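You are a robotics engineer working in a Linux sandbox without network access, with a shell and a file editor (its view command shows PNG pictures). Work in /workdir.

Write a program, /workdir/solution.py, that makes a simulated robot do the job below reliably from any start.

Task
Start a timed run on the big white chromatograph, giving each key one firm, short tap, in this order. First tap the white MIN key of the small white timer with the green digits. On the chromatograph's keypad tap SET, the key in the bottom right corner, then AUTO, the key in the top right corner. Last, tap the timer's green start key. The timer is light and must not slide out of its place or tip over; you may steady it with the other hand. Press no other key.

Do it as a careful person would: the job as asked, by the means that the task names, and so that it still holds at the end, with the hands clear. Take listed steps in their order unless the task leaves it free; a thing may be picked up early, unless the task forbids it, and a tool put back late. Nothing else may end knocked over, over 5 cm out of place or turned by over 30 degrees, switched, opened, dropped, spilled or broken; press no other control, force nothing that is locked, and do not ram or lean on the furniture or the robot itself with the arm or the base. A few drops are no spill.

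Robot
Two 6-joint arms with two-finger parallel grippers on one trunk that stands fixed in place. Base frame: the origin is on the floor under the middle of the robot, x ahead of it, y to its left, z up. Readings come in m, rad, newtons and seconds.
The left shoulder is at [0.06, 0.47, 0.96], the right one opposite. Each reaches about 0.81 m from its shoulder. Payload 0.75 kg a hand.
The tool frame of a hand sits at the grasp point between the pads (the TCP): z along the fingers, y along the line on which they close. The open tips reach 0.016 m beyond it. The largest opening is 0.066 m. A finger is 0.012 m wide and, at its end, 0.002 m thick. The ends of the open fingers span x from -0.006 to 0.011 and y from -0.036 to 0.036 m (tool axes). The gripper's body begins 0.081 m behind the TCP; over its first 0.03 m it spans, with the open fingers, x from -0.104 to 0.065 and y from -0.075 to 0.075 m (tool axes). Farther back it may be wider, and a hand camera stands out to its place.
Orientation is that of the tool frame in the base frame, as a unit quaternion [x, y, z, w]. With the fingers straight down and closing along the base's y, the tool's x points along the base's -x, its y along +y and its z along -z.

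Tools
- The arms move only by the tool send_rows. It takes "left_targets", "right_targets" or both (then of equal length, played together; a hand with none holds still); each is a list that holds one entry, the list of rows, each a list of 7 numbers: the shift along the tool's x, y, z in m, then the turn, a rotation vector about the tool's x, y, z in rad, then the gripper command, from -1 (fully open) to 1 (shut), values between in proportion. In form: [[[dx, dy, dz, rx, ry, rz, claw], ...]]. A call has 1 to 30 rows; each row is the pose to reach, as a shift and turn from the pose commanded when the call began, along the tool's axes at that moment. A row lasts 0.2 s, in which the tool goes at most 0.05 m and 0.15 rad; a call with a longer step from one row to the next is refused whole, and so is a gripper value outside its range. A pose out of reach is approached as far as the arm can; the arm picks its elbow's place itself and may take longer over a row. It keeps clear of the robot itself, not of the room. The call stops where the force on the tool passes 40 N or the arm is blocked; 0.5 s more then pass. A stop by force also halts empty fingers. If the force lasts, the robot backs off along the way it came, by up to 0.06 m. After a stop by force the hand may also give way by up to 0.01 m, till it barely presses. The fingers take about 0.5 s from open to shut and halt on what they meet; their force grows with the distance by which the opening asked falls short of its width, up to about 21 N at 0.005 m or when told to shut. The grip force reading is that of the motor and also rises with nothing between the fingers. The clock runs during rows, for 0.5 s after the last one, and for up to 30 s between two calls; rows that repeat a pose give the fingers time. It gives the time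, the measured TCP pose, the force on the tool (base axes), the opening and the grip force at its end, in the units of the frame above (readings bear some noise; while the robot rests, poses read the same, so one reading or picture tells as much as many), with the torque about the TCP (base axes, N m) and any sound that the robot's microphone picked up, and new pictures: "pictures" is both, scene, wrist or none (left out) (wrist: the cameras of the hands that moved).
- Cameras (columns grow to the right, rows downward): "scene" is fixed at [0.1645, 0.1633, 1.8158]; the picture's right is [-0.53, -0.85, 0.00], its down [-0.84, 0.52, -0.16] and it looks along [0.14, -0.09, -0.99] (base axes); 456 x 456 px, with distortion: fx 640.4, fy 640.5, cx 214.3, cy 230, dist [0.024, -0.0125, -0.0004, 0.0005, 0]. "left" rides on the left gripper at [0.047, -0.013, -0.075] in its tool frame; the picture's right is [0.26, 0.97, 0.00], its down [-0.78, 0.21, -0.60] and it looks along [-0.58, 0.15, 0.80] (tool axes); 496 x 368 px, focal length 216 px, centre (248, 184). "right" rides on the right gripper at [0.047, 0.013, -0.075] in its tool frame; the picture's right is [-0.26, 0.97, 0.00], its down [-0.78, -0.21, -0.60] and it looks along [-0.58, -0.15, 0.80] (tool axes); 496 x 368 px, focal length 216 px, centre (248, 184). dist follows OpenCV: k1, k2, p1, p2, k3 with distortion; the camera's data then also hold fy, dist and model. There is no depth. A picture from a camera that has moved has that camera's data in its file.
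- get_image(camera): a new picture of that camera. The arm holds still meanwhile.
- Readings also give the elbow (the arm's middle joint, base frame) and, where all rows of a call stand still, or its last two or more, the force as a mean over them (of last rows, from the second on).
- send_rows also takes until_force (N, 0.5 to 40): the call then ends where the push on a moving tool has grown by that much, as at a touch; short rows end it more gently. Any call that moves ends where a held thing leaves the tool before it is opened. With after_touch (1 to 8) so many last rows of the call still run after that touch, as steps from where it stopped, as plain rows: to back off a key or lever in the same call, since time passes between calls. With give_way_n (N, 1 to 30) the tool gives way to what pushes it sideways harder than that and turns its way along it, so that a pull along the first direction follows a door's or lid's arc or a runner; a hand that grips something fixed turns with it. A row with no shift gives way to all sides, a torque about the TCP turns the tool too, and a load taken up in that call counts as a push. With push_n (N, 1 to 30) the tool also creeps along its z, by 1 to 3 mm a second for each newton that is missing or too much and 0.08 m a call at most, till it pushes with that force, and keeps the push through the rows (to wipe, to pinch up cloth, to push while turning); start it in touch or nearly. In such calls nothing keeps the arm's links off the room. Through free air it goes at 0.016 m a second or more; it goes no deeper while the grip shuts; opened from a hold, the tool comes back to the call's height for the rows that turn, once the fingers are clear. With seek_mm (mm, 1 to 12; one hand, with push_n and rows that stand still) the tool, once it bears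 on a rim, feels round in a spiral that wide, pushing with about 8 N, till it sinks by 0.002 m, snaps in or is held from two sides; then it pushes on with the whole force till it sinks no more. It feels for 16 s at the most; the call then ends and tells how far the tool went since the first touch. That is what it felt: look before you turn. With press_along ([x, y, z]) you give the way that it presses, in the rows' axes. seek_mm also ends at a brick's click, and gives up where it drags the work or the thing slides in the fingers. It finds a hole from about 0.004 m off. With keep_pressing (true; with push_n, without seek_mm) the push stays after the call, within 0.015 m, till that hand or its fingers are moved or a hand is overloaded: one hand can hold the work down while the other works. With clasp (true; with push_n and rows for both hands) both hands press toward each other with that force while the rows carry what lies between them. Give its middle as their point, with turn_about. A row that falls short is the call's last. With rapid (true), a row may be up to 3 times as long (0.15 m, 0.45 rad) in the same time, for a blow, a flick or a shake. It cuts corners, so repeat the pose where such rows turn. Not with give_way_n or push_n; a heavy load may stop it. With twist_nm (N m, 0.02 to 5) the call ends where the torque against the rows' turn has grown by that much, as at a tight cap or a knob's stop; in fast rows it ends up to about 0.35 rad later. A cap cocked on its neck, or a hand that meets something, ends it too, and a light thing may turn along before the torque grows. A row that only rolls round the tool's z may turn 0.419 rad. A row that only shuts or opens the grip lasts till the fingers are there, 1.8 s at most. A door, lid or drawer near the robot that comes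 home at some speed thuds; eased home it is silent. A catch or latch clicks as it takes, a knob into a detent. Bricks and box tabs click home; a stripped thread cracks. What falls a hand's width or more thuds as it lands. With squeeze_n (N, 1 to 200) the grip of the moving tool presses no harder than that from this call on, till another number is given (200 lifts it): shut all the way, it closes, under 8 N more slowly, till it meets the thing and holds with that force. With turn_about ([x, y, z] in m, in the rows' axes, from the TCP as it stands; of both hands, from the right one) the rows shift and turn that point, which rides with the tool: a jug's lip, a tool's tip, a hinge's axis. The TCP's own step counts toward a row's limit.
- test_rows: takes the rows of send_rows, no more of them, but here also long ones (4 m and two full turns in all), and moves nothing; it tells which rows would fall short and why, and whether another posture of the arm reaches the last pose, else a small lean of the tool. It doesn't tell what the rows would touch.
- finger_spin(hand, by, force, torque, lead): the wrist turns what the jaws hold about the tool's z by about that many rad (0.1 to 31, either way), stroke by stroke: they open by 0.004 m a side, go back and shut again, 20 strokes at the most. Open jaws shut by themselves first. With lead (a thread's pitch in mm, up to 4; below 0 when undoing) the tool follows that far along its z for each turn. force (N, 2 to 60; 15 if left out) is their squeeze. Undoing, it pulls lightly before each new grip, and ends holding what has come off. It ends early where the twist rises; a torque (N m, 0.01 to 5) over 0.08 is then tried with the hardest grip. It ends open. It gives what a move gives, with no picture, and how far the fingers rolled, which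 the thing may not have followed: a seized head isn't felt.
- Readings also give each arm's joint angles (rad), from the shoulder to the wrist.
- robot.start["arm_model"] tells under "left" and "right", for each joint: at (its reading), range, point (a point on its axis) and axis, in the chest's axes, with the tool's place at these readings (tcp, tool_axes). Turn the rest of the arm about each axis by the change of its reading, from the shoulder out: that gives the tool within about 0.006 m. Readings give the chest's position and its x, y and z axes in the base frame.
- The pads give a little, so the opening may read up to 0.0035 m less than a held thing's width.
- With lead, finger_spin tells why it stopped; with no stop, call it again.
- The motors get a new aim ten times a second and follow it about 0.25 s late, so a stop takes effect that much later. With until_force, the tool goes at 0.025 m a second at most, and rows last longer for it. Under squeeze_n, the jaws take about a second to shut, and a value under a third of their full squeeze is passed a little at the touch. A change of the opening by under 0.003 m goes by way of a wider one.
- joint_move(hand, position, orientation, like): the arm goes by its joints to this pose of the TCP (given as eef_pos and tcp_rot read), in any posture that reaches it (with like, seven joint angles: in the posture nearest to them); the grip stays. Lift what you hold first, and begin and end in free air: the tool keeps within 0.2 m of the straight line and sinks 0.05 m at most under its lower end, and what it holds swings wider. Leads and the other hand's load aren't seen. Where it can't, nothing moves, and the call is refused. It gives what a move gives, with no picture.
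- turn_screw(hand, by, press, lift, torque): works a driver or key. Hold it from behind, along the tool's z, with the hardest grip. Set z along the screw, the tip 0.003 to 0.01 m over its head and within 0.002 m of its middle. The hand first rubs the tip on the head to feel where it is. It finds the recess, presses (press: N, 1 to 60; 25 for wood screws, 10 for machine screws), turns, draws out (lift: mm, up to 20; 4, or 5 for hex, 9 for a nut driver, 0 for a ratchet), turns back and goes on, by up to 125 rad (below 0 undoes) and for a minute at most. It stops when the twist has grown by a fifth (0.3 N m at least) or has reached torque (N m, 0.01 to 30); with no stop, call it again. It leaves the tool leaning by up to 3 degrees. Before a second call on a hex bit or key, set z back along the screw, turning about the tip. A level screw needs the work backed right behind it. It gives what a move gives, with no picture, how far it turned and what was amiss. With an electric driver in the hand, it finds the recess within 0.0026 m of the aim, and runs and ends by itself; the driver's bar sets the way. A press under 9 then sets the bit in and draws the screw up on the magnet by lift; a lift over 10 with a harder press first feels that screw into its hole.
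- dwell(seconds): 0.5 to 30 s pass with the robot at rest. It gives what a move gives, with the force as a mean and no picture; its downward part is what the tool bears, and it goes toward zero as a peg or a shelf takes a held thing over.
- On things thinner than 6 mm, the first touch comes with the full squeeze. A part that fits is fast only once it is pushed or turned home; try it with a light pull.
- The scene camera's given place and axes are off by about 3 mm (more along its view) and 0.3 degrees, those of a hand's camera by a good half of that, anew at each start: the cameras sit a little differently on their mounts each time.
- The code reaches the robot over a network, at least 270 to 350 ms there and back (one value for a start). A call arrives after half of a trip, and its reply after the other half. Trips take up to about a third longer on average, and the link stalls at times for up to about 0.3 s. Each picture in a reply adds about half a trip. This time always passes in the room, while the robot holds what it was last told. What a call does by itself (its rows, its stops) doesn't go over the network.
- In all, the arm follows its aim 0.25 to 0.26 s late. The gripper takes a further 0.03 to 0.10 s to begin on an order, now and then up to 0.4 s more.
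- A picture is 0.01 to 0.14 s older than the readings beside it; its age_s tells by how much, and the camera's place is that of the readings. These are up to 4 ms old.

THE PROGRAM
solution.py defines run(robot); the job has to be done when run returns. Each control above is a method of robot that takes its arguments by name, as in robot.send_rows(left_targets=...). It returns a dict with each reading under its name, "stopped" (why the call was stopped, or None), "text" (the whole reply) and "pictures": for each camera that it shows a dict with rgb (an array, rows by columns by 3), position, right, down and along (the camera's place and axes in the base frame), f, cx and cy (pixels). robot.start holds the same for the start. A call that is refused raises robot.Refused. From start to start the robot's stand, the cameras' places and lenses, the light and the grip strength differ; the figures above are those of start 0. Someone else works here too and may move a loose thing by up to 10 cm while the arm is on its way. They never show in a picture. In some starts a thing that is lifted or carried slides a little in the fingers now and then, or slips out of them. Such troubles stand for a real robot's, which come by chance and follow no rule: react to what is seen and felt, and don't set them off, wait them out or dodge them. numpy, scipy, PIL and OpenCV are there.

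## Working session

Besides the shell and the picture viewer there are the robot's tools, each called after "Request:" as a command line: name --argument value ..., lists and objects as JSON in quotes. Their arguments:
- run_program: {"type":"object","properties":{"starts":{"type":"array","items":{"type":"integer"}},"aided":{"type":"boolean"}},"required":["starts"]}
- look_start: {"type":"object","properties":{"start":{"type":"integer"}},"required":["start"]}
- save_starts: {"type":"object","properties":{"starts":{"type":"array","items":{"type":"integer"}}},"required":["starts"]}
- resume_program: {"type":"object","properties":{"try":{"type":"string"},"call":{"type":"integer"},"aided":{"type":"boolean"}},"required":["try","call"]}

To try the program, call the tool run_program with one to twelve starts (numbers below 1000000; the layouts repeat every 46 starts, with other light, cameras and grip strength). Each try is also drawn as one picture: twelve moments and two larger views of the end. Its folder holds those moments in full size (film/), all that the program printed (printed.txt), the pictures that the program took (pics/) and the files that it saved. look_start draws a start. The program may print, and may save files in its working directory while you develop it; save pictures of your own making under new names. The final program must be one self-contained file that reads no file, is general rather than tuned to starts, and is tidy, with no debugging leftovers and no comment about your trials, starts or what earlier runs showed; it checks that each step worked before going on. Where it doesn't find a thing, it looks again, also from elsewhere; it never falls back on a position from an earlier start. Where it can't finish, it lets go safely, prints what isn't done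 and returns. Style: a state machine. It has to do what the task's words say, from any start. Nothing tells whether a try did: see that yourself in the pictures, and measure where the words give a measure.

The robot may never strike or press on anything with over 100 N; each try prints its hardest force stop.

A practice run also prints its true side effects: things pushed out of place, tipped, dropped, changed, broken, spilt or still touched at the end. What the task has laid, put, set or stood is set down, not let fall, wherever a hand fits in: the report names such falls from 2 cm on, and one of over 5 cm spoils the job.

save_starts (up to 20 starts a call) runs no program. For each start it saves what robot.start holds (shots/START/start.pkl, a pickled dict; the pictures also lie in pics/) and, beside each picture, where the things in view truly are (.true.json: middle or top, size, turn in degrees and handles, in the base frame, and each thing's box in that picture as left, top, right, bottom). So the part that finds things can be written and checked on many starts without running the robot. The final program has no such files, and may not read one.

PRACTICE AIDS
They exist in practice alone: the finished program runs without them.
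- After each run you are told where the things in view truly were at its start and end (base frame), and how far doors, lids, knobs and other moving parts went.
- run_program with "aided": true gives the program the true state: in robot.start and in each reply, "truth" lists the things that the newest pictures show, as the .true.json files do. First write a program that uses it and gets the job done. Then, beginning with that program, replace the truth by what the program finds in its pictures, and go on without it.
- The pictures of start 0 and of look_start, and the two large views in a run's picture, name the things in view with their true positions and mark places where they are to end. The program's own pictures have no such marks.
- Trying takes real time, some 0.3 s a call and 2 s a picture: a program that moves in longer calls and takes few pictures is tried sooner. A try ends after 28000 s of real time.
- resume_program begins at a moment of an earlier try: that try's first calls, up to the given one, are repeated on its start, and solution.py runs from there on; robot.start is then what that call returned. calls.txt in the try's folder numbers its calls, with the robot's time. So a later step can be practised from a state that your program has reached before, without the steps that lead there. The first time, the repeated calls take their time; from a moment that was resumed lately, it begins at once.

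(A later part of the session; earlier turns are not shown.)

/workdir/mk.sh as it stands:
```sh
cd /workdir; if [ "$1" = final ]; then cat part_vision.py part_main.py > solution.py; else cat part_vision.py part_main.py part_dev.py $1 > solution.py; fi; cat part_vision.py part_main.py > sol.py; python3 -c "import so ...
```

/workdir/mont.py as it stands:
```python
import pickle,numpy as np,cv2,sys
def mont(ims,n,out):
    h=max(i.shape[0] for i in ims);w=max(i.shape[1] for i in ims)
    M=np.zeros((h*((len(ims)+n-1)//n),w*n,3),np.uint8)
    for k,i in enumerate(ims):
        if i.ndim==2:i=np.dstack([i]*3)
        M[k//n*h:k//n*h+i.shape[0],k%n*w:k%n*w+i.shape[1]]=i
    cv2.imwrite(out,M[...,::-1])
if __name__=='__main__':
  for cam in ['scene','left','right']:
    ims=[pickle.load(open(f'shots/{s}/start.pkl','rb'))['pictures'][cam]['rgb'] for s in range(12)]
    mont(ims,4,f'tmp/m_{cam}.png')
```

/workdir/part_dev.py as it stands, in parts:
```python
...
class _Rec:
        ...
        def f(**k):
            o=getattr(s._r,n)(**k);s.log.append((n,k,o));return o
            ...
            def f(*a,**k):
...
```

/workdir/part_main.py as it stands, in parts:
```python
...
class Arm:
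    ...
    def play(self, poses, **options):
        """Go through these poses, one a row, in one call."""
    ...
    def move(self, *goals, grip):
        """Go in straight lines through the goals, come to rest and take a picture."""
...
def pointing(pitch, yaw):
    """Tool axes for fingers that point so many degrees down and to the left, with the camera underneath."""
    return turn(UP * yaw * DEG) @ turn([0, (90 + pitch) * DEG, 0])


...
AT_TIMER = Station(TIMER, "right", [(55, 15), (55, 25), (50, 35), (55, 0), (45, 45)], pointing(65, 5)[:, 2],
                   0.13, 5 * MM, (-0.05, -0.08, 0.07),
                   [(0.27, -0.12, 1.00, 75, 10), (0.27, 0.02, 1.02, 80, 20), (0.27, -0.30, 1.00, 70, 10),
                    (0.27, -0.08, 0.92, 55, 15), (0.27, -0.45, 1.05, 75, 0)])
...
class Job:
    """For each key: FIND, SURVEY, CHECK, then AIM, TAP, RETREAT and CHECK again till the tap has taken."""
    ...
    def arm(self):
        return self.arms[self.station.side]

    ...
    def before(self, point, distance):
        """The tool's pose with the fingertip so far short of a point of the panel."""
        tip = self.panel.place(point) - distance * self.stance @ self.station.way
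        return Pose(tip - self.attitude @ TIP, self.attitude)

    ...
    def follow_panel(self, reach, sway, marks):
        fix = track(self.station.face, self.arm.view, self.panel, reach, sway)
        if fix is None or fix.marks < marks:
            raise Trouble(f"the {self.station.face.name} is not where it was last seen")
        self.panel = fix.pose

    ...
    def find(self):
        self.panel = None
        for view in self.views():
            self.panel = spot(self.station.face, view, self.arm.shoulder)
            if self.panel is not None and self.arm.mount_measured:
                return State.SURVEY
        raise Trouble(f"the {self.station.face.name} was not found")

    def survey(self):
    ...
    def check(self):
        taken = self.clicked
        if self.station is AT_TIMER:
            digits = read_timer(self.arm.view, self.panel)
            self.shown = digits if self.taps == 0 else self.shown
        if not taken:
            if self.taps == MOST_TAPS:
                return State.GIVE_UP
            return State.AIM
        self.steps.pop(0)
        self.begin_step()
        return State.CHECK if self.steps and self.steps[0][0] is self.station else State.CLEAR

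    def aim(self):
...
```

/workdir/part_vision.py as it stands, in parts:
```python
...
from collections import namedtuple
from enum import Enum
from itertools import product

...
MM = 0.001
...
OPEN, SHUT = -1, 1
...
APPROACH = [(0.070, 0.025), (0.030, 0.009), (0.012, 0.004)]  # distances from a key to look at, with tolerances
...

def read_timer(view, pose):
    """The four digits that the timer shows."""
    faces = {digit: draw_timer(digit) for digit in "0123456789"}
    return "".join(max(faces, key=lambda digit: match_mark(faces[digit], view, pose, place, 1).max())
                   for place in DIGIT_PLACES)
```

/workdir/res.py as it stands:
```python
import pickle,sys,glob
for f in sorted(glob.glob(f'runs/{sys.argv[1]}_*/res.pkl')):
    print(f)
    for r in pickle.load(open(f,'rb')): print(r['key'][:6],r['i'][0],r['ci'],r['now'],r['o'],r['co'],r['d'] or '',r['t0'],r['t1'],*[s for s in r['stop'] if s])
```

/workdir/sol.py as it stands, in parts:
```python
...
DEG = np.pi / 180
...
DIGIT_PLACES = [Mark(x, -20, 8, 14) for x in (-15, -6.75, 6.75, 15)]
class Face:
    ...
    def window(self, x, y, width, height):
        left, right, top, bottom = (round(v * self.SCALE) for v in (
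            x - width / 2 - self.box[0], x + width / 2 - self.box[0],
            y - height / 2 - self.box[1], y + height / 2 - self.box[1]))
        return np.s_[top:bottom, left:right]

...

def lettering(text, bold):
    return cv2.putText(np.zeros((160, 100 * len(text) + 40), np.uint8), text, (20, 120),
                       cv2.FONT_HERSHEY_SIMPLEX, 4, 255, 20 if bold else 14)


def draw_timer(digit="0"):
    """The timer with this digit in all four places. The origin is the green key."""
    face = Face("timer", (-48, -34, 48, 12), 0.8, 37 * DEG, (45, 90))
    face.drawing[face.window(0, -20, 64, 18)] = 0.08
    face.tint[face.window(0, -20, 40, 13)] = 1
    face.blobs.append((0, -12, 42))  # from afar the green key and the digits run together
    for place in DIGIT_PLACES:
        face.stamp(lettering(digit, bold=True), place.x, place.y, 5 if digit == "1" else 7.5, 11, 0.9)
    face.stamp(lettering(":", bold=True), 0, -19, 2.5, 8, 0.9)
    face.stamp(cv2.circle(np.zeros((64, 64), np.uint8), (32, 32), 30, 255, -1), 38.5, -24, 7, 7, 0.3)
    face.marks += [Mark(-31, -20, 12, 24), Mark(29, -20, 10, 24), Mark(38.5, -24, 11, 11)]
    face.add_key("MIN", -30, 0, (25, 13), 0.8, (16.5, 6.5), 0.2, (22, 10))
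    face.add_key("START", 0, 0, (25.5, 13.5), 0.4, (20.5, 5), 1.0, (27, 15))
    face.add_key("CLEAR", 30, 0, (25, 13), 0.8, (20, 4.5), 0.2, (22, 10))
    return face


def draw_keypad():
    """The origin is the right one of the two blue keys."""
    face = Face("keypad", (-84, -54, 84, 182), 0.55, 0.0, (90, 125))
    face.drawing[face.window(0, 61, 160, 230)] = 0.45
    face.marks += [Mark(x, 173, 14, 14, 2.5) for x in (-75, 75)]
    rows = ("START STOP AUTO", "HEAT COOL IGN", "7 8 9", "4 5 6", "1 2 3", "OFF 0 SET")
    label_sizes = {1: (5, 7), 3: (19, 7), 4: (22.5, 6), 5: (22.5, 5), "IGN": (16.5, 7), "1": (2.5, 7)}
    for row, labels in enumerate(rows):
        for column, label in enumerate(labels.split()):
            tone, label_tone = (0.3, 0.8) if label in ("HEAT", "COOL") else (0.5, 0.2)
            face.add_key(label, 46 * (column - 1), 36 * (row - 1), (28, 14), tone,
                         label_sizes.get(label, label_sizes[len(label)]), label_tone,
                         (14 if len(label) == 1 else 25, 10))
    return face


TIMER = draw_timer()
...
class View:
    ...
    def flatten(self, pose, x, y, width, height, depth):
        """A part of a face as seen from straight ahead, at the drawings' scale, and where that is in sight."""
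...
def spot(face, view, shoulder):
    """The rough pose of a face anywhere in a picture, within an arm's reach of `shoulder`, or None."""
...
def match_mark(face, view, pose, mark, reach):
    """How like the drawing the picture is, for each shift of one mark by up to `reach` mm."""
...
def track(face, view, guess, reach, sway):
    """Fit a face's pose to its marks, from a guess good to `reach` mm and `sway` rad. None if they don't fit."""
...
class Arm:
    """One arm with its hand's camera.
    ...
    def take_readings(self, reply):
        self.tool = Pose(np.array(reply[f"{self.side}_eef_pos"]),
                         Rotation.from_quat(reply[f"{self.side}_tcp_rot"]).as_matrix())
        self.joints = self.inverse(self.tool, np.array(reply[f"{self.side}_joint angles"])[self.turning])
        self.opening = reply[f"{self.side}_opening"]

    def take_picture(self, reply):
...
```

Request:
run_program --starts '[1,8,9]' --aided true

```text
start 1: the program ran to its end; ended at 201 s after 103 calls; force stops 0; side effects: none; picture: runs/012_start1/film.png
truly, at the start (base frame, m): timer min key middle [0.551, -0.05, 0.738], slid to -0.0 (shut 0.0, open 0.002); set key on the white chromatograph middle [0.482, 0.138, 0.837], slid to -0.0 (shut 0.0, open 0.002); auto key on the white chromatograph middle [0.482, 0.138, 1.017], slid to -0.0 (shut 0.0, open 0.002); timer start key middle [0.551, -0.08, 0.738], slid to -0.0 (shut 0.0, open 0.002); stop key on the white chromatograph middle [0.482, 0.184, 1.017], slid to -0.0 (shut 0.0, open 0.002); start key on the white chromatograph middle [0.482, 0.23, 1.017], slid to -0.0 (shut 0.0, open 0.002); cool key on the white chromatograph middle [0.482, 0.184, 0.981], slid to -0.0 (shut 0.0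, open 0.002); heat key on the white chromatograph middle [0.482, 0.23, 0.981], slid to -0.0 (shut 0.0, open 0.002); ignite key on the white chromatograph middle [0.482, 0.138, 0.981], slid to -0.0 (shut 0.0, open 0.002); eight key on the white chromatograph middle [0.482, 0.184, 0.945], slid to -0.0 (shut 0.0, open 0.002); seven key on the white chromatograph middle [0.482, 0.23, 0.945], slid to -0.0 (shut 0.0, open 0.002); nine key on the white chromatograph middle [0.482, 0.138, 0.945], slid to -0.0 (shut 0.0, open 0.002); five key on the white chromatograph middle [0.482, 0.184, 0.909], slid to -0.0 (shut 0.0, open 0.002); four key on the white chromatograph middle [0.482, 0.23, 0.909], slid to -0.0 (shut 0.0, open 0.002); six key on the white chromatograph middle [0.482, 0.138, 0.909], slid to -0.0 (shut 0.0, open 0.002); sampler carousel middle [0.59, 0.185, 1.214], turned to 0.0 degrees (shut 0.0, open 360.0)
truly, at the end (base frame, m): timer min key middle [0.555, -0.048, 0.738], slid to -0.0 (shut 0.0, open 0.002); set key on the white chromatograph middle [0.482, 0.138, 0.837], slid to -0.0 (shut 0.0, open 0.002); auto key on the white chromatograph middle [0.482, 0.138, 1.017], slid to -0.0 (shut 0.0, open 0.002); timer start key middle [0.553, -0.078, 0.738], slid to -0.0 (shut 0.0, open 0.002); cool key on the white chromatograph middle [0.482, 0.184, 0.981], slid to -0.0 (shut 0.0, open 0.002); stop key on the white chromatograph middle [0.482, 0.184, 1.017], slid to -0.0 (shut 0.0, open 0.002); ignite key on the white chromatograph middle [0.482, 0.138, 0.981], slid to -0.0 (shut 0.0, open 0.002); eight key on the white chromatograph middle [0.482, 0.184, 0.945], slid to -0.0 (shut 0.0, open 0.002); heat key on the white chromatograph middle [0.482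, 0.23, 0.981], slid to -0.0 (shut 0.0, open 0.002); start key on the white chromatograph middle [0.482, 0.23, 1.017], slid to -0.0 (shut 0.0, open 0.002); nine key on the white chromatograph middle [0.482, 0.138, 0.945], slid to -0.0 (shut 0.0, open 0.002); seven key on the white chromatograph middle [0.482, 0.23, 0.945], slid to -0.0 (shut 0.0, open 0.002); five key on the white chromatograph middle [0.482, 0.184, 0.909], slid to -0.0 (shut 0.0, open 0.002); six key on the white chromatograph middle [0.482, 0.138, 0.909], slid to -0.0 (shut 0.0, open 0.002); four key on the white chromatograph middle [0.482, 0.23, 0.909], slid to -0.0 (shut 0.0, open 0.002); two key on the white chromatograph middle [0.482, 0.184, 0.873], slid to -0.0 (shut 0.0, open 0.002)
truly, parts that move: timer min key slides from 0 (shut) to 2 (open) mm: -0 at the start, -0 to 2 on the way, -0 at the end; set key on the white chromatograph slides from 0 (shut) to 2 (open) mm: -0 at the start, -0 to 2 on the way, -0 at the end; auto key on the white chromatograph slides from 0 (shut) to 2 (open) mm: -0 at the start, -0 to 2 on the way, -0 at the end; timer start key slides from 0 (shut) to 2 (open) mm: -0 at the start, -0 to -0 on the way, -0 at the end; stop key on the white chromatograph slides from 0 (shut) to 2 (open) mm: -0 at the start, -0 to -0 on the way, -0 at the end; start key on the white chromatograph slides from 0 (shut) to 2 (open) mm: -0 at the start, -0 to -0 on the way, -0 at the end; cool key on the white chromatograph slides from 0 (shut) to 2 (open) mm: -0 at the start, -0 to -0 on the way, -0 at the end; heat key on the white chromatograph slides from 0 (shut) to 2 (open) mm: -0 at the start, -0 to -0 on the way, -0 at the end

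start 8: the program ran to its end; ended at 197 s after 103 calls; force stops 0; side effects: none; picture: runs/012_start8/film.png
truly, at the start (base frame, m): timer min key middle [0.501, -0.05, 0.738], slid to -0.0 (shut 0.0, open 0.002); set key on the white chromatograph middle [0.432, 0.138, 0.837], slid to -0.0 (shut 0.0, open 0.002); auto key on the white chromatograph middle [0.432, 0.138, 1.017], slid to -0.0 (shut 0.0, open 0.002); timer start key middle [0.501, -0.08, 0.738], slid to -0.0 (shut 0.0, open 0.002); start key on the white chromatograph middle [0.432, 0.23, 1.017], slid to -0.0 (shut 0.0, open 0.002); stop key on the white chromatograph middle [0.432, 0.184, 1.017], slid to -0.0 (shut 0.0, open 0.002); heat key on the white chromatograph middle [0.432, 0.23, 0.981], slid to -0.0 (shut 0.0, open 0.002); cool key on the white chromatograph middle [0.432, 0.184, 0.981], slid to -0.0 (shut 0.0, open 0.002); ignite key on the white chromatograph middle [0.432, 0.138, 0.981], slid to -0.0 (shut 0.0, open 0.002); seven key on the white chromatograph middle [0.432, 0.23, 0.945], slid to -0.0 (shut 0.0, open 0.002); eight key on the white chromatograph middle [0.432, 0.184, 0.945], slid to -0.0 (shut 0.0, open 0.002); nine key on the white chromatograph middle [0.432, 0.138, 0.945], slid to -0.0 (shut 0.0, open 0.002); wash vial middle [0.505, 0.15, 1.223], turned -91.0 degrees; four key on the white chromatograph middle [0.432, 0.23, 0.909], slid to -0.0 (shut 0.0, open 0.002); five key on the white chromatograph middle [0.432, 0.184, 0.909], slid to -0.0 (shut 0.0, open 0.002); six key on the white chromatograph middle [0.432, 0.138, 0.909], slid to -0.0 (shut 0.0, open 0.002)
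truly, at the end (base frame, m): timer min key middle [0.505, -0.048, 0.738], slid to -0.0 (shut 0.0, open 0.002); set key on the white chromatograph middle [0.432, 0.138, 0.837], slid to -0.0 (shut 0.0, open 0.002); auto key on the white chromatograph middle [0.432, 0.138, 1.017], slid to -0.0 (shut 0.0, open 0.002); timer start key middle [0.503, -0.078, 0.738], slid to -0.0 (shut 0.0, open 0.002); cool key on the white chromatograph middle [0.432, 0.184, 0.981], slid to -0.0 (shut 0.0, open 0.002); stop key on the white chromatograph middle [0.432, 0.184, 1.017], slid to -0.0 (shut 0.0, open 0.002); ignite key on the white chromatograph middle [0.432, 0.138, 0.981], slid to -0.0 (shut 0.0, open 0.002); eight key on the white chromatograph middle [0.432, 0.184, 0.945], slid to -0.0 (shut 0.0, open 0.002); heat key on the white chromatograph middle [0.432, 0.23, 0.981], slid to -0.0 (shut 0.0, open 0.002); nine key on the white chromatograph middle [0.432, 0.138, 0.945], slid to -0.0 (shut 0.0, open 0.002); start key on the white chromatograph middle [0.432, 0.23, 1.017], slid to -0.0 (shut 0.0, open 0.002); seven key on the white chromatograph middle [0.432, 0.23, 0.945], slid to -0.0 (shut 0.0, open 0.002); five key on the white chromatograph middle [0.432, 0.184, 0.909], slid to -0.0 (shut 0.0, open 0.002); six key on the white chromatograph middle [0.432, 0.138, 0.909], slid to -0.0 (shut 0.0, open 0.002); four key on the white chromatograph middle [0.432, 0.23, 0.909], slid to -0.0 (shut 0.0, open 0.002); two key on the white chromatograph middle [0.432, 0.184, 0.873], slid to -0.0 (shut 0.0, open 0.002)
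truly, parts that move: timer min key slides from 0 (shut) to 2 (open) mm: -0 at the start, -0 to 2 on the way, -0 at the end; set key on the white chromatograph slides from 0 (shut) to 2 (open) mm: -0 at the start, -0 to 2 on the way, -0 at the end; auto key on the white chromatograph slides from 0 (shut) to 2 (open) mm: -0 at the start, -0 to 2 on the way, -0 at the end; timer start key slides from 0 (shut) to 2 (open) mm: -0 at the start, -0 to -0 on the way, -0 at the end; start key on the white chromatograph slides from 0 (shut) to 2 (open) mm: -0 at the start, -0 to -0 on the way, -0 at the end; stop key on the white chromatograph slides from 0 (shut) to 2 (open) mm: -0 at the start, -0 to -0 on the way, -0 at the end; heat key on the white chromatograph slides from 0 (shut) to 2 (open) mm: -0 at the start, -0 to -0 on the way, -0 at the end; cool key on the white chromatograph slides from 0 (shut) to 2 (open) mm: -0 at the start, -0 to -0 on the way, -0 at the end

start 9: the program ran to its end; ended at 210 s after 105 calls; force stops 0; side effects: none; picture: runs/012_start9/film.png
truly, at the start (base frame, m): timer min key middle [0.501, 0.0, 0.738], slid to -0.0 (shut 0.0, open 0.002); set key on the white chromatograph middle [0.432, 0.188, 0.837], slid to -0.0 (shut 0.0, open 0.002); auto key on the white chromatograph middle [0.432, 0.188, 1.017], slid to -0.0 (shut 0.0, open 0.002); timer start key middle [0.501, -0.03, 0.738], slid to -0.0 (shut 0.0, open 0.002); start key on the white chromatograph middle [0.432, 0.28, 1.017], slid to -0.0 (shut 0.0, open 0.002); stop key on the white chromatograph middle [0.432, 0.234, 1.017], slid to -0.0 (shut 0.0, open 0.002); wash vial middle [0.505, 0.2, 1.223], turned -91.0 degrees; heat key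 on the white chromatograph middle [0.432, 0.28, 0.981], slid to -0.0 (shut 0.0, open 0.002); disc tray middle [0.502, -0.573, 1.04], slid to 0.0 (shut 0.0, open 0.145); cool key on the white chromatograph middle [0.432, 0.234, 0.981], slid to -0.0 (shut 0.0, open 0.002); sampler carousel middle [0.54, 0.235, 1.214], turned to 0.0 degrees (shut 0.0, open 360.0); ignite key on the white chromatograph middle [0.432, 0.188, 0.981], slid to -0.0 (shut 0.0, open 0.002); seven key on the white chromatograph middle [0.432, 0.28, 0.945], slid to -0.0 (shut 0.0, open 0.002); eight key on the white chromatograph middle [0.432, 0.234, 0.945], slid to -0.0 (shut 0.0, open 0.002); nine key on the white chromatograph middle [0.432, 0.188, 0.945], slid to -0.0 (shut 0.0, open 0.002); four key on the white chromatograph middle [0.432, 0.28, 0.909], slid to -0.0 (shut 0.0, open 0.002)
truly, at the end (base frame, m): timer min key middle [0.505, 0.002, 0.738], slid to -0.0 (shut 0.0, open 0.002); set key on the white chromatograph middle [0.432, 0.188, 0.837], slid to -0.0 (shut 0.0, open 0.002); auto key on the white chromatograph middle [0.432, 0.188, 1.017], slid to -0.0 (shut 0.0, open 0.002); timer start key middle [0.503, -0.028, 0.738], slid to -0.0 (shut 0.0, open 0.002); cool key on the white chromatograph middle [0.432, 0.234, 0.981], slid to -0.0 (shut 0.0, open 0.002); stop key on the white chromatograph middle [0.432, 0.234, 1.017], slid to -0.0 (shut 0.0, open 0.002); eight key on the white chromatograph middle [0.432, 0.234, 0.945], slid to -0.0 (shut 0.0, open 0.002); heat key on the white chromatograph middle [0.432, 0.28, 0.981], slid to -0.0 (shut 0.0, open 0.002); ignite key on the white chromatograph middle [0.432, 0.188, 0.981], slid to -0.0 (shut 0.0, open 0.002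); start key on the white chromatograph middle [0.432, 0.28, 1.017], slid to -0.0 (shut 0.0, open 0.002); seven key on the white chromatograph middle [0.432, 0.28, 0.945], slid to -0.0 (shut 0.0, open 0.002); nine key on the white chromatograph middle [0.432, 0.188, 0.945], slid to -0.0 (shut 0.0, open 0.002); five key on the white chromatograph middle [0.432, 0.234, 0.909], slid to -0.0 (shut 0.0, open 0.002); four key on the white chromatograph middle [0.432, 0.28, 0.909], slid to -0.0 (shut 0.0, open 0.002); six key on the white chromatograph middle [0.432, 0.188, 0.909], slid to -0.0 (shut 0.0, open 0.002); two key on the white chromatograph middle [0.432, 0.234, 0.873], slid to -0.0 (shut 0.0, open 0.002)
truly, parts that move: timer min key slides from 0 (shut) to 2 (open) mm: -0 at the start, -0 to 2 on the way, -0 at the end; set key on the white chromatograph slides from 0 (shut) to 2 (open) mm: -0 at the start, -0 to 2 on the way, -0 at the end; auto key on the white chromatograph slides from 0 (shut) to 2 (open) mm: -0 at the start, -0 to 2 on the way, -0 at the end; timer start key slides from 0 (shut) to 2 (open) mm: -0 at the start, -0 to -0 on the way, -0 at the end; start key on the white chromatograph slides from 0 (shut) to 2 (open) mm: -0 at the start, -0 to -0 on the way, -0 at the end; stop key on the white chromatograph slides from 0 (shut) to 2 (open) mm: -0 at the start, -0 to -0 on the way, -0 at the end; heat key on the white chromatograph slides from 0 (shut) to 2 (open) mm: -0 at the start, -0 to -0 on the way, -0 at the end; disc tray slides from 0 (shut) to 145 (open) mm: 0 at the start, 0 to 0 on the way, 0 at the end
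```

```bash
cd /workdir && sed -i "s/r\['t0'\],//" res.py; python3 res.py 012
```

```text
runs/012_start1/res.pkl
timer  p 1 0.002 y 3 0100 [-1.1 -0.7  0.1]
timer  a 1 0.002 z 1 0200 [-1.2  1.2  4.1]
timer  b 2 0.002 x 1 0300 [-0.1  0.5  2.3]
timer  c 1 0.002 y 2 0400 [-0.5  1.   1.9]
timer  d 1 0.0013 z 1 0500 [-0.2  0.4  2.1]
timer  e 1 0.002 x 1 0600 [0.2 0.6 1.2]
set ke p 0 0.0011 y 1  [-0.1  0.7 -0.6]
set ke a 1 0.002 z 0  [2.  2.1 1.1]
set ke b 1 0.002 x 0  [1.  0.5 1.1]
set ke c 1 0.002 y 0  [0.9 0.7 0.4]
set ke d 1 0.002 z 0  [ 1.8 -0.3  0.6]
set ke e 1 0.002 x 0  [0.7 0.2 0.7]
auto k p 0 0.0008 y 0  [-1.  -0.2  0.6]
auto k a 1 0.002 z 0  [ 0.9 -0.1  2.3]
auto k b 1 0.002 x 0  [1.8 0.8 1.9]
auto k c 1 0.002 y 0  [ 0.8 -0.7  1.8]
auto k d 1 0.002 z 0  [ 1.7 -0.7  1.4]
auto k e 1 0.002 x 0  [-0.2  0.2  1.8]
runs/012_start8/res.pkl
timer  p 1 0.002 x 1 0100 [-2.4 -1.5  0. ]
timer  a 1 0.002 y 2 0290 [-2.9 -0.3  2.1]
timer  b 1 0.002 z 0 0300 [-1.1  0.1  1. ]
timer  c 1 0.002 x 1 0400 [-0.9 -1.6  1.5]
timer  d 1 0.002 y 1 0500 [-1.4 -0.6  0.7]
timer  e 1 0.002 z 0 0600 [-1.   0.8  1.2]
set ke p 1 0.002 x 0  [0.1 0.4 0.3]
set ke a 1 0.002 y 0  [1.4 1.4 0.5]
set ke b 1 0.002 z 0  [0.8 0.1 0.6]
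set ke c 1 0.002 x 0  [1.  2.6 0.9]
set ke d 1 0.002 y 0  [0.6 0.8 0.5]
set ke e 1 0.002 z 0  [1.7 0.6 0.4]
auto k p 0 0.0008 x 0  [-0.5  1.3  0.4]
auto k a 1 0.002 y 0  [1.  0.8 2.2]
auto k b 1 0.002 z 0  [ 1.9 -0.7  1.8]
auto k c 1 0.002 x 0  [ 0.9 -0.6  1.8]
auto k d 0 0.0011 y 1  [1.1 1.  0.6]
auto k e 1 0.002 z 0  [-0.1  0.8  1.8]
runs/012_start9/res.pkl
timer  p 0 0.0006 z 0 0000 [-1.1  0.9  0. ]
timer  a 1 0.002 x 2 0100 [-2.8 -1.2  3. ]
timer  b 1 0.0016 y 1 0300 [-1.3  1.4  1.7]
timer  c 2 0.002 z 1 0500 [-0.9  1.3  2.5]
timer  d 0 0.0009 x 0 0600 [-0.2  2.5  0.5]
timer  e 1 0.002 y 1 0700 [ 0.2 -0.8  1.4]
set ke p 1 0.0013 z 0  [0.3 0.6 0. ]
set ke a 1 0.002 x 0  [0.1 0.  1.5]
set ke b 1 0.002 y 0  [-0.3 -0.4  1. ]
set ke c 1 0.002 z 0  [-0.1  1.5  1. ]
set ke d 1 0.002 x 0  [1.1 0.3 1.1]
set ke e 1 0.002 y 0  [1.2 1.6 1.2]
auto k p 0 -0.0 z 0  [-0.1 -0.1 -0.6]
auto k a 1 0.002 x 0  [ 0.7 -0.7  2.5]
auto k b 1 0.002 y 0  [ 0.7 -0.3  2.7]
auto k c 1 0.0012 z 0  [-0.6  2.2  0.9]
auto k d 2 0.002 x 0  [1.9 1.1 2.5]
auto k e 1 0.002 y 0  [-0.1  1.8  2. ]
```

```bash
cd /workdir && python3 - <<'E'
import pickle,cv2,numpy as np
from mont import mont
ims=[]
for s in (9,8,1):
    L=pickle.load(open(f'runs/012_start{s}/log.pkl','rb'))
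    ids=[i for i in range(2,len(L)) if 'right_targets' in L[i][1] and L[i-1][1].get('rapid')]
    ims+=[cv2.resize(np.ascontiguousarray(L[i][2]['pictures']['right']['rgb'][::-1,::-1][200:320,180:340]),None,fx=2,fy=2) for i in ids]
mont(ims,6,'tmp/show.png')
E
```

```text
(no output)
```

View /workdir/tmp/show.png

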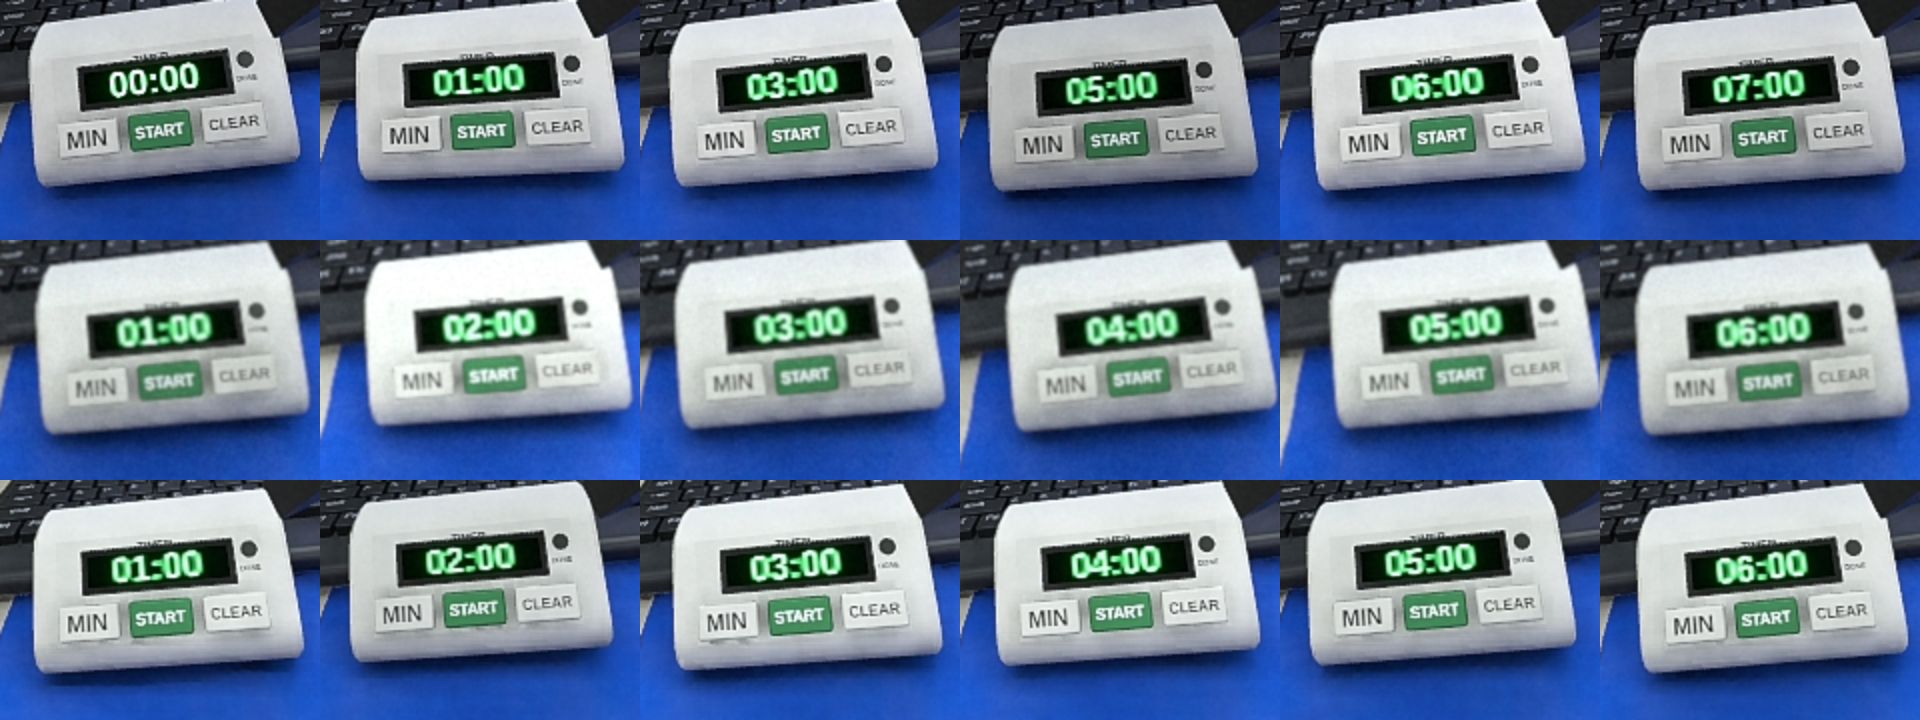

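```bash
cd /workdir && cat > dg.py <<'E'
import pickle,cv2,numpy as np
from mont import mont
from sol import *
class R: pass
D=[]
def grab(run,ids,labels):
    L=pickle.load(open(f'runs/{run}/log.pkl','rb'));r=R();r.start=L[0][2];a=Arm(r,'right')
    if ids is None: ids=[i for i in range(2,len(L)) if 'right_targets' in L[i][1] and L[i-1][1].get('rapid')]
    for i,l in zip(ids,labels):
        a.take_readings(L[i][2]);a.take_picture(L[i][2]);p=spot(TIMER,a.view,a.shoulder)
        p=track(TIMER,a.view,p,12,5*DEG).pose;D.append((a.view,p,l))
grab('012_start9',None,'0000 0100 0300 0500 0600 0700'.split())
for s in (8,1): grab(f'012_start{s}',None,'0100 0200 0300 0400 0500 0600'.split())
grab('008_start0',(1,6,7,21,26,27),'0000 0100 0100 0100 0057 0054'.split())
pickle.dump(D,open('tmp/digits.pkl','wb'))
ims=[v.flatten(p,0,-20,52,20,0)[0] for v,p,l in D]
ims+=[(f:=draw_timer(d)).drawing[f.window(0,-20,52,20)] for d in '012357']
mont([cv2.resize(cv2.cvtColor(np.clip(im*255,0,255).astype(np.uint8),cv2.COLOR_GRAY2RGB),None,fx=1.5,fy=1.5,interpolation=cv2.INTER_CUBIC) for im in ims],6,'tmp/show.png')
E
python3 dg.py
```

```text
(no output)
```

View /workdir/tmp/show.png

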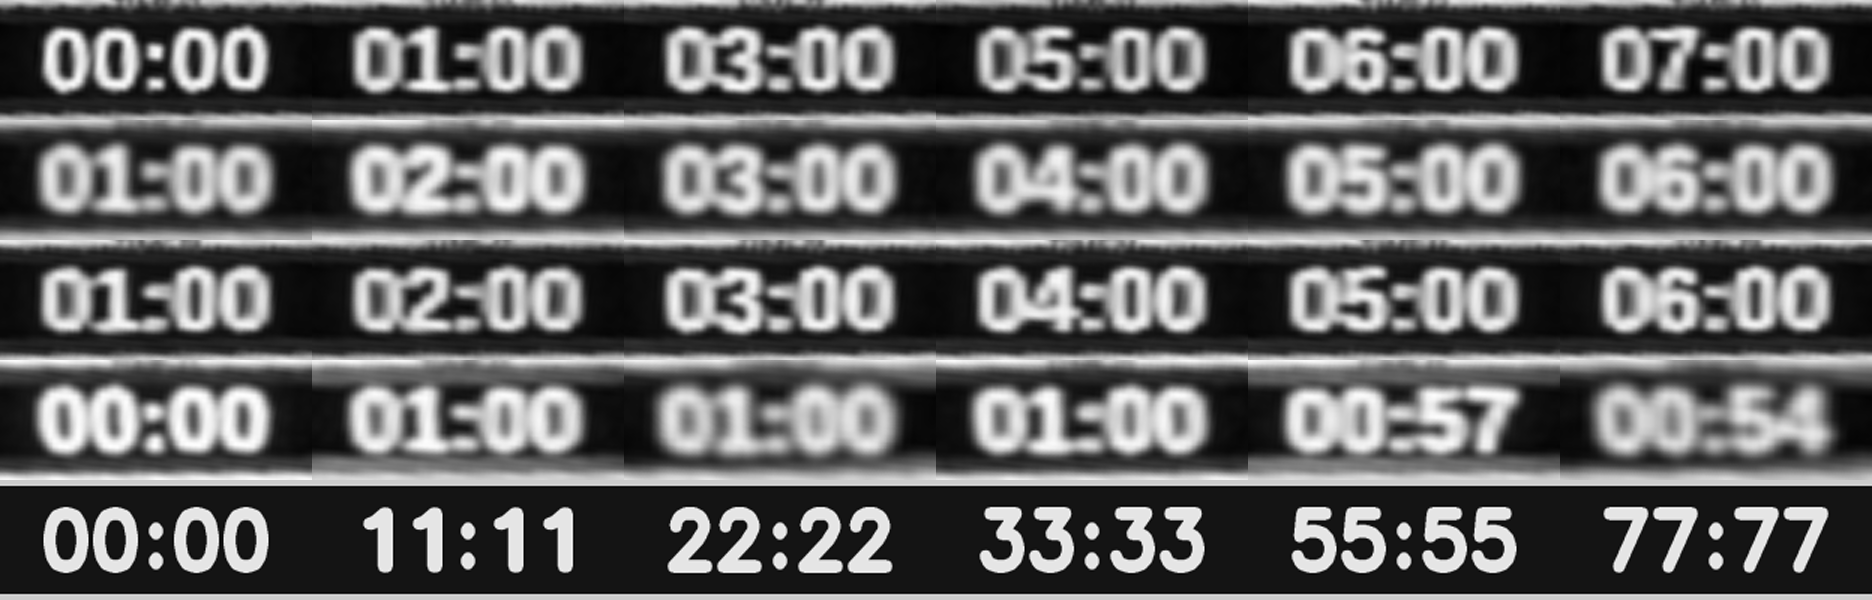

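```bash
cd /workdir && python3 - <<'E'
s=open('part_vision.py').read()
old=s[s.index("def lettering"):s.index("def draw_timer")]
new='''def lettering(text, bold):
    stroke = 20 if bold else 14
    ink = cv2.putText(np.zeros((160, 100 * len(text) + 40), np.uint8), text, (20, 120),
                      cv2.FONT_HERSHEY_SIMPLEX, 4, 255, stroke)
    return cv2.line(ink, (40, 120), (86, 120), 255, stroke) if text == "1" else ink


'''
s=s.replace(old,new).replace('5 if digit == "1" else 7.5, 11','7.5, 11').replace(', "1": (2.5, 7)}','}')
open('part_vision.py','w').write(s)
E
sh mk.sh; cat > dg2.py <<'E'
import pickle
from sol import *
import copy
D=pickle.load(open('tmp/digits.pkl','rb'))
for ch in ('grey','red'):
  for blur in (0.01,2,3):
   for w,reach in ((8,1),(8,.5),(7,.5)):
    F={d:draw_timer(d) for d in '0123456789'}
    for f in F.values(): f.drawing=cv2.GaussianBlur(f.drawing,(0,0),blur)
    M=[]
    for n,(v,p,l) in enumerate(D):
        if n in (20,23): continue
        v=copy.copy(v)
        if ch=='red': v.grey=v.rgb[...,0].astype(np.float32)/255
        for pl,t in zip(DIGIT_PLACES,l):
            sc={d:match_mark(F[d],v,p,pl._replace(width=w),reach).max() for d in F}
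            o=max((d for d in F if d!=t),key=sc.get);M.append((round(float(sc[t]-sc[o]),3),n,t,o))
    M.sort();print(ch,blur,w,reach,M[:4],np.median([m[0] for m in M]))
E
python3 dg2.py
```

```text
grey 0.01 8 1 [(-0.004, 7, '0', '9'), (0.01, 10, '0', '9'), (0.011, 6, '0', '9'), (0.013, 11, '0', '9')] 0.083
grey 0.01 8 0.5 [(-0.004, 7, '0', '9'), (0.01, 10, '0', '9'), (0.011, 6, '0', '9'), (0.013, 11, '0', '9')] 0.083
grey 0.01 7 0.5 [(-0.024, 7, '0', '9'), (-0.009, 8, '0', '6'), (-0.008, 10, '0', '9'), (-0.005, 21, '0', '9')] 0.066
grey 2 8 1 [(0.009, 7, '0', '9'), (0.024, 6, '0', '9'), (0.025, 10, '0', '9'), (0.027, 11, '0', '9')] 0.0925
grey 2 8 0.5 [(0.009, 7, '0', '9'), (0.024, 6, '0', '9'), (0.025, 10, '0', '9'), (0.027, 11, '0', '9')] 0.094
grey 2 7 0.5 [(-0.007, 7, '0', '9'), (0.005, 8, '0', '8'), (0.008, 10, '0', '8'), (0.009, 9, '0', '8')] 0.0825
grey 3 8 1 [(0.029, 11, '6', '8'), (0.031, 7, '0', '9'), (0.035, 17, '6', '8'), (0.036, 9, '4', '6')] 0.1095
grey 3 8 0.5 [(0.029, 11, '6', '8'), (0.031, 7, '0', '9'), (0.035, 17, '6', '8'), (0.037, 2, '3', '2')] 0.1095
grey 3 7 0.5 [(0.021, 7, '0', '9'), (0.024, 11, '6', '8'), (0.027, 17, '6', '8'), (0.028, 8, '0', '8')] 0.104
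red 0.01 8 1 [(0.021, 11, '6', '8'), (0.027, 4, '6', '8'), (0.037, 2, '3', '2'), (0.037, 17, '6', '8')] 0.1375
red 0.01 8 0.5 [(0.021, 11, '6', '8'), (0.027, 4, '6', '8'), (0.037, 2, '3', '2'), (0.037, 17, '6', '8')] 0.1375
red 0.01 7 0.5 [(0.021, 11, '6', '8'), (0.028, 4, '6', '8'), (0.033, 17, '6', '8'), (0.044, 13, '0', '8')] 0.123
red 2 8 1 [(0.013, 11, '6', '8'), (0.018, 4, '6', '8'), (0.027, 17, '6', '8'), (0.034, 2, '3', '2')] 0.149
red 2 8 0.5 [(0.013, 11, '6', '8'), (0.018, 4, '6', '8'), (0.027, 17, '6', '8'), (0.034, 2, '3', '2')] 0.1495
red 2 7 0.5 [(0.009, 11, '6', '8'), (0.013, 4, '6', '8'), (0.02, 17, '6', '8'), (0.048, 2, '3', '2')] 0.1465
red 3 8 1 [(0.005, 11, '6', '8'), (0.01, 4, '6', '8'), (0.019, 17, '6', '8'), (0.028, 2, '3', '2')] 0.161
red 3 8 0.5 [(0.005, 11, '6', '8'), (0.01, 4, '6', '8'), (0.019, 17, '6', '8'), (0.028, 2, '3', '2')] 0.1615
red 3 7 0.5 [(-0.001, 11, '6', '8'), (0.004, 4, '6', '8'), (0.011, 17, '6', '8'), (0.048, 2, '3', '2')] 0.1695
```

```bash
cd /workdir && python3 - <<'E'
s=open('part_vision.py').read()
s=s[:s.index("def read_timer")]+'''def read_minutes(view, pose):
    """The whole minutes that the timer shows."""
    view = copy(view)
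    view.grey = view.rgb[..., 0].astype(np.float32) / 255  # the digits' green glow doesn't show in red
    return max(range(10), key=lambda n: match_mark(draw_timer(str(n)), view, pose, DIGIT_PLACES[1], 0.5).max())
'''
s=s.replace("from enum import Enum\n","from copy import copy\nfrom enum import Enum\n")
open('part_vision.py','w').write(s)
for f in ('part_main.py','part_dev.py'):
    s=open(f).read().replace('read_timer','read_minutes');open(f,'w').write(s)
E
cat > x2.py <<'E'

def run(robot):
    r=_Rec(robot);res=[]
    PROF={'F1':([-5,-5,60],True),'F2':([3,-5,-5,60],True),'F4':([-5,-5,15,30],False),'F3':([-1,-7,60],True)}
    seed=int(abs(robot.start['pictures']['scene']['position'][0])*1e4)
    try:
        j=Job(r);kn='timer min key'
        j.station=AT_TIMER._replace(way=pointing(68,0)[:,2]);j.find();j.survey()
        key=TIMER.keys['MIN'];B=lambda d:j.before(key,d*MM)
        APPROACH[:]=APPROACH[1:]
        def look():
            j.arm.move(j.before(key+[.015,0,0],0.075),grip=OPEN);j.follow_panel(15,3*DEG,3)
            return read_minutes(j.arm.view,j.panel),j.arm.view.flatten(j.panel,-11,-20,22,18,0)[0]
        look()
        for n in range(16):
            name=list(PROF)[(n+seed)%len(PROF)];p,rapid=PROF[name]
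            j.aim();j.attitude=j.arm.tool.axes
            o=j.arm.play([B(d) for d in p],rapid=rapid);d,im=look()
            at=([t for t in r.log[-1][2]['truth'] if t['name']==kn] or [{}])[0].get('centre')
            res.append(dict(p=name,c=(o.get('heard') or '').count('click'),heard=o.get('heard'),stop=o['stopped'],d=d,im=im,at=at))
    except Exception: print(_tb.format_exc()[-200:])
    finally: _pk.dump(r.log,open('log.pkl','wb'));_pk.dump(res,open('res.pkl','wb'))
E
sh mk.sh x2.py; cat > res2.py <<'E'
import pickle,sys,glob,numpy as np,cv2
from mont import mont
S={};ims=[]
for f in sorted(sum((glob.glob(f'runs/{a}_*/res.pkl') for a in sys.argv[1:]),[])):
    R=pickle.load(open(f,'rb'));d0=0;line=[];a0=None
    for r in R:
        inc=(r['d']-d0)%10;d0=r['d'];line.append(f"{r['p']}:{r['c']}/{inc}"+('S' if r['stop'] else ''))
        sl=np.nan if a0 is None or r['at'] is None else (r['at'][0]-a0[0])*1000;a0=r['at']
        S.setdefault(r['p'],[]).append((r['c'],inc,sl))
        ims.append(cv2.cvtColor(np.clip(r['im']*255,0,255).astype(np.uint8),cv2.COLOR_GRAY2RGB))
    ims+=[ims[0]*0]*(16-len(R))
    print(f.split('/')[1],*line)
for p,v in sorted(S.items()):
    v=np.array(v);print(p,'clicks',np.bincount(v[:,0].astype(int)),'counts',np.bincount(v[:,1].astype(int)),'slide %.2f max %.0f'%(np.nanmean(v[:,2]),np.nanmax(v[:,2])))
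mont(ims,16,'tmp/show.png')
E
```

```text
(no output)
```

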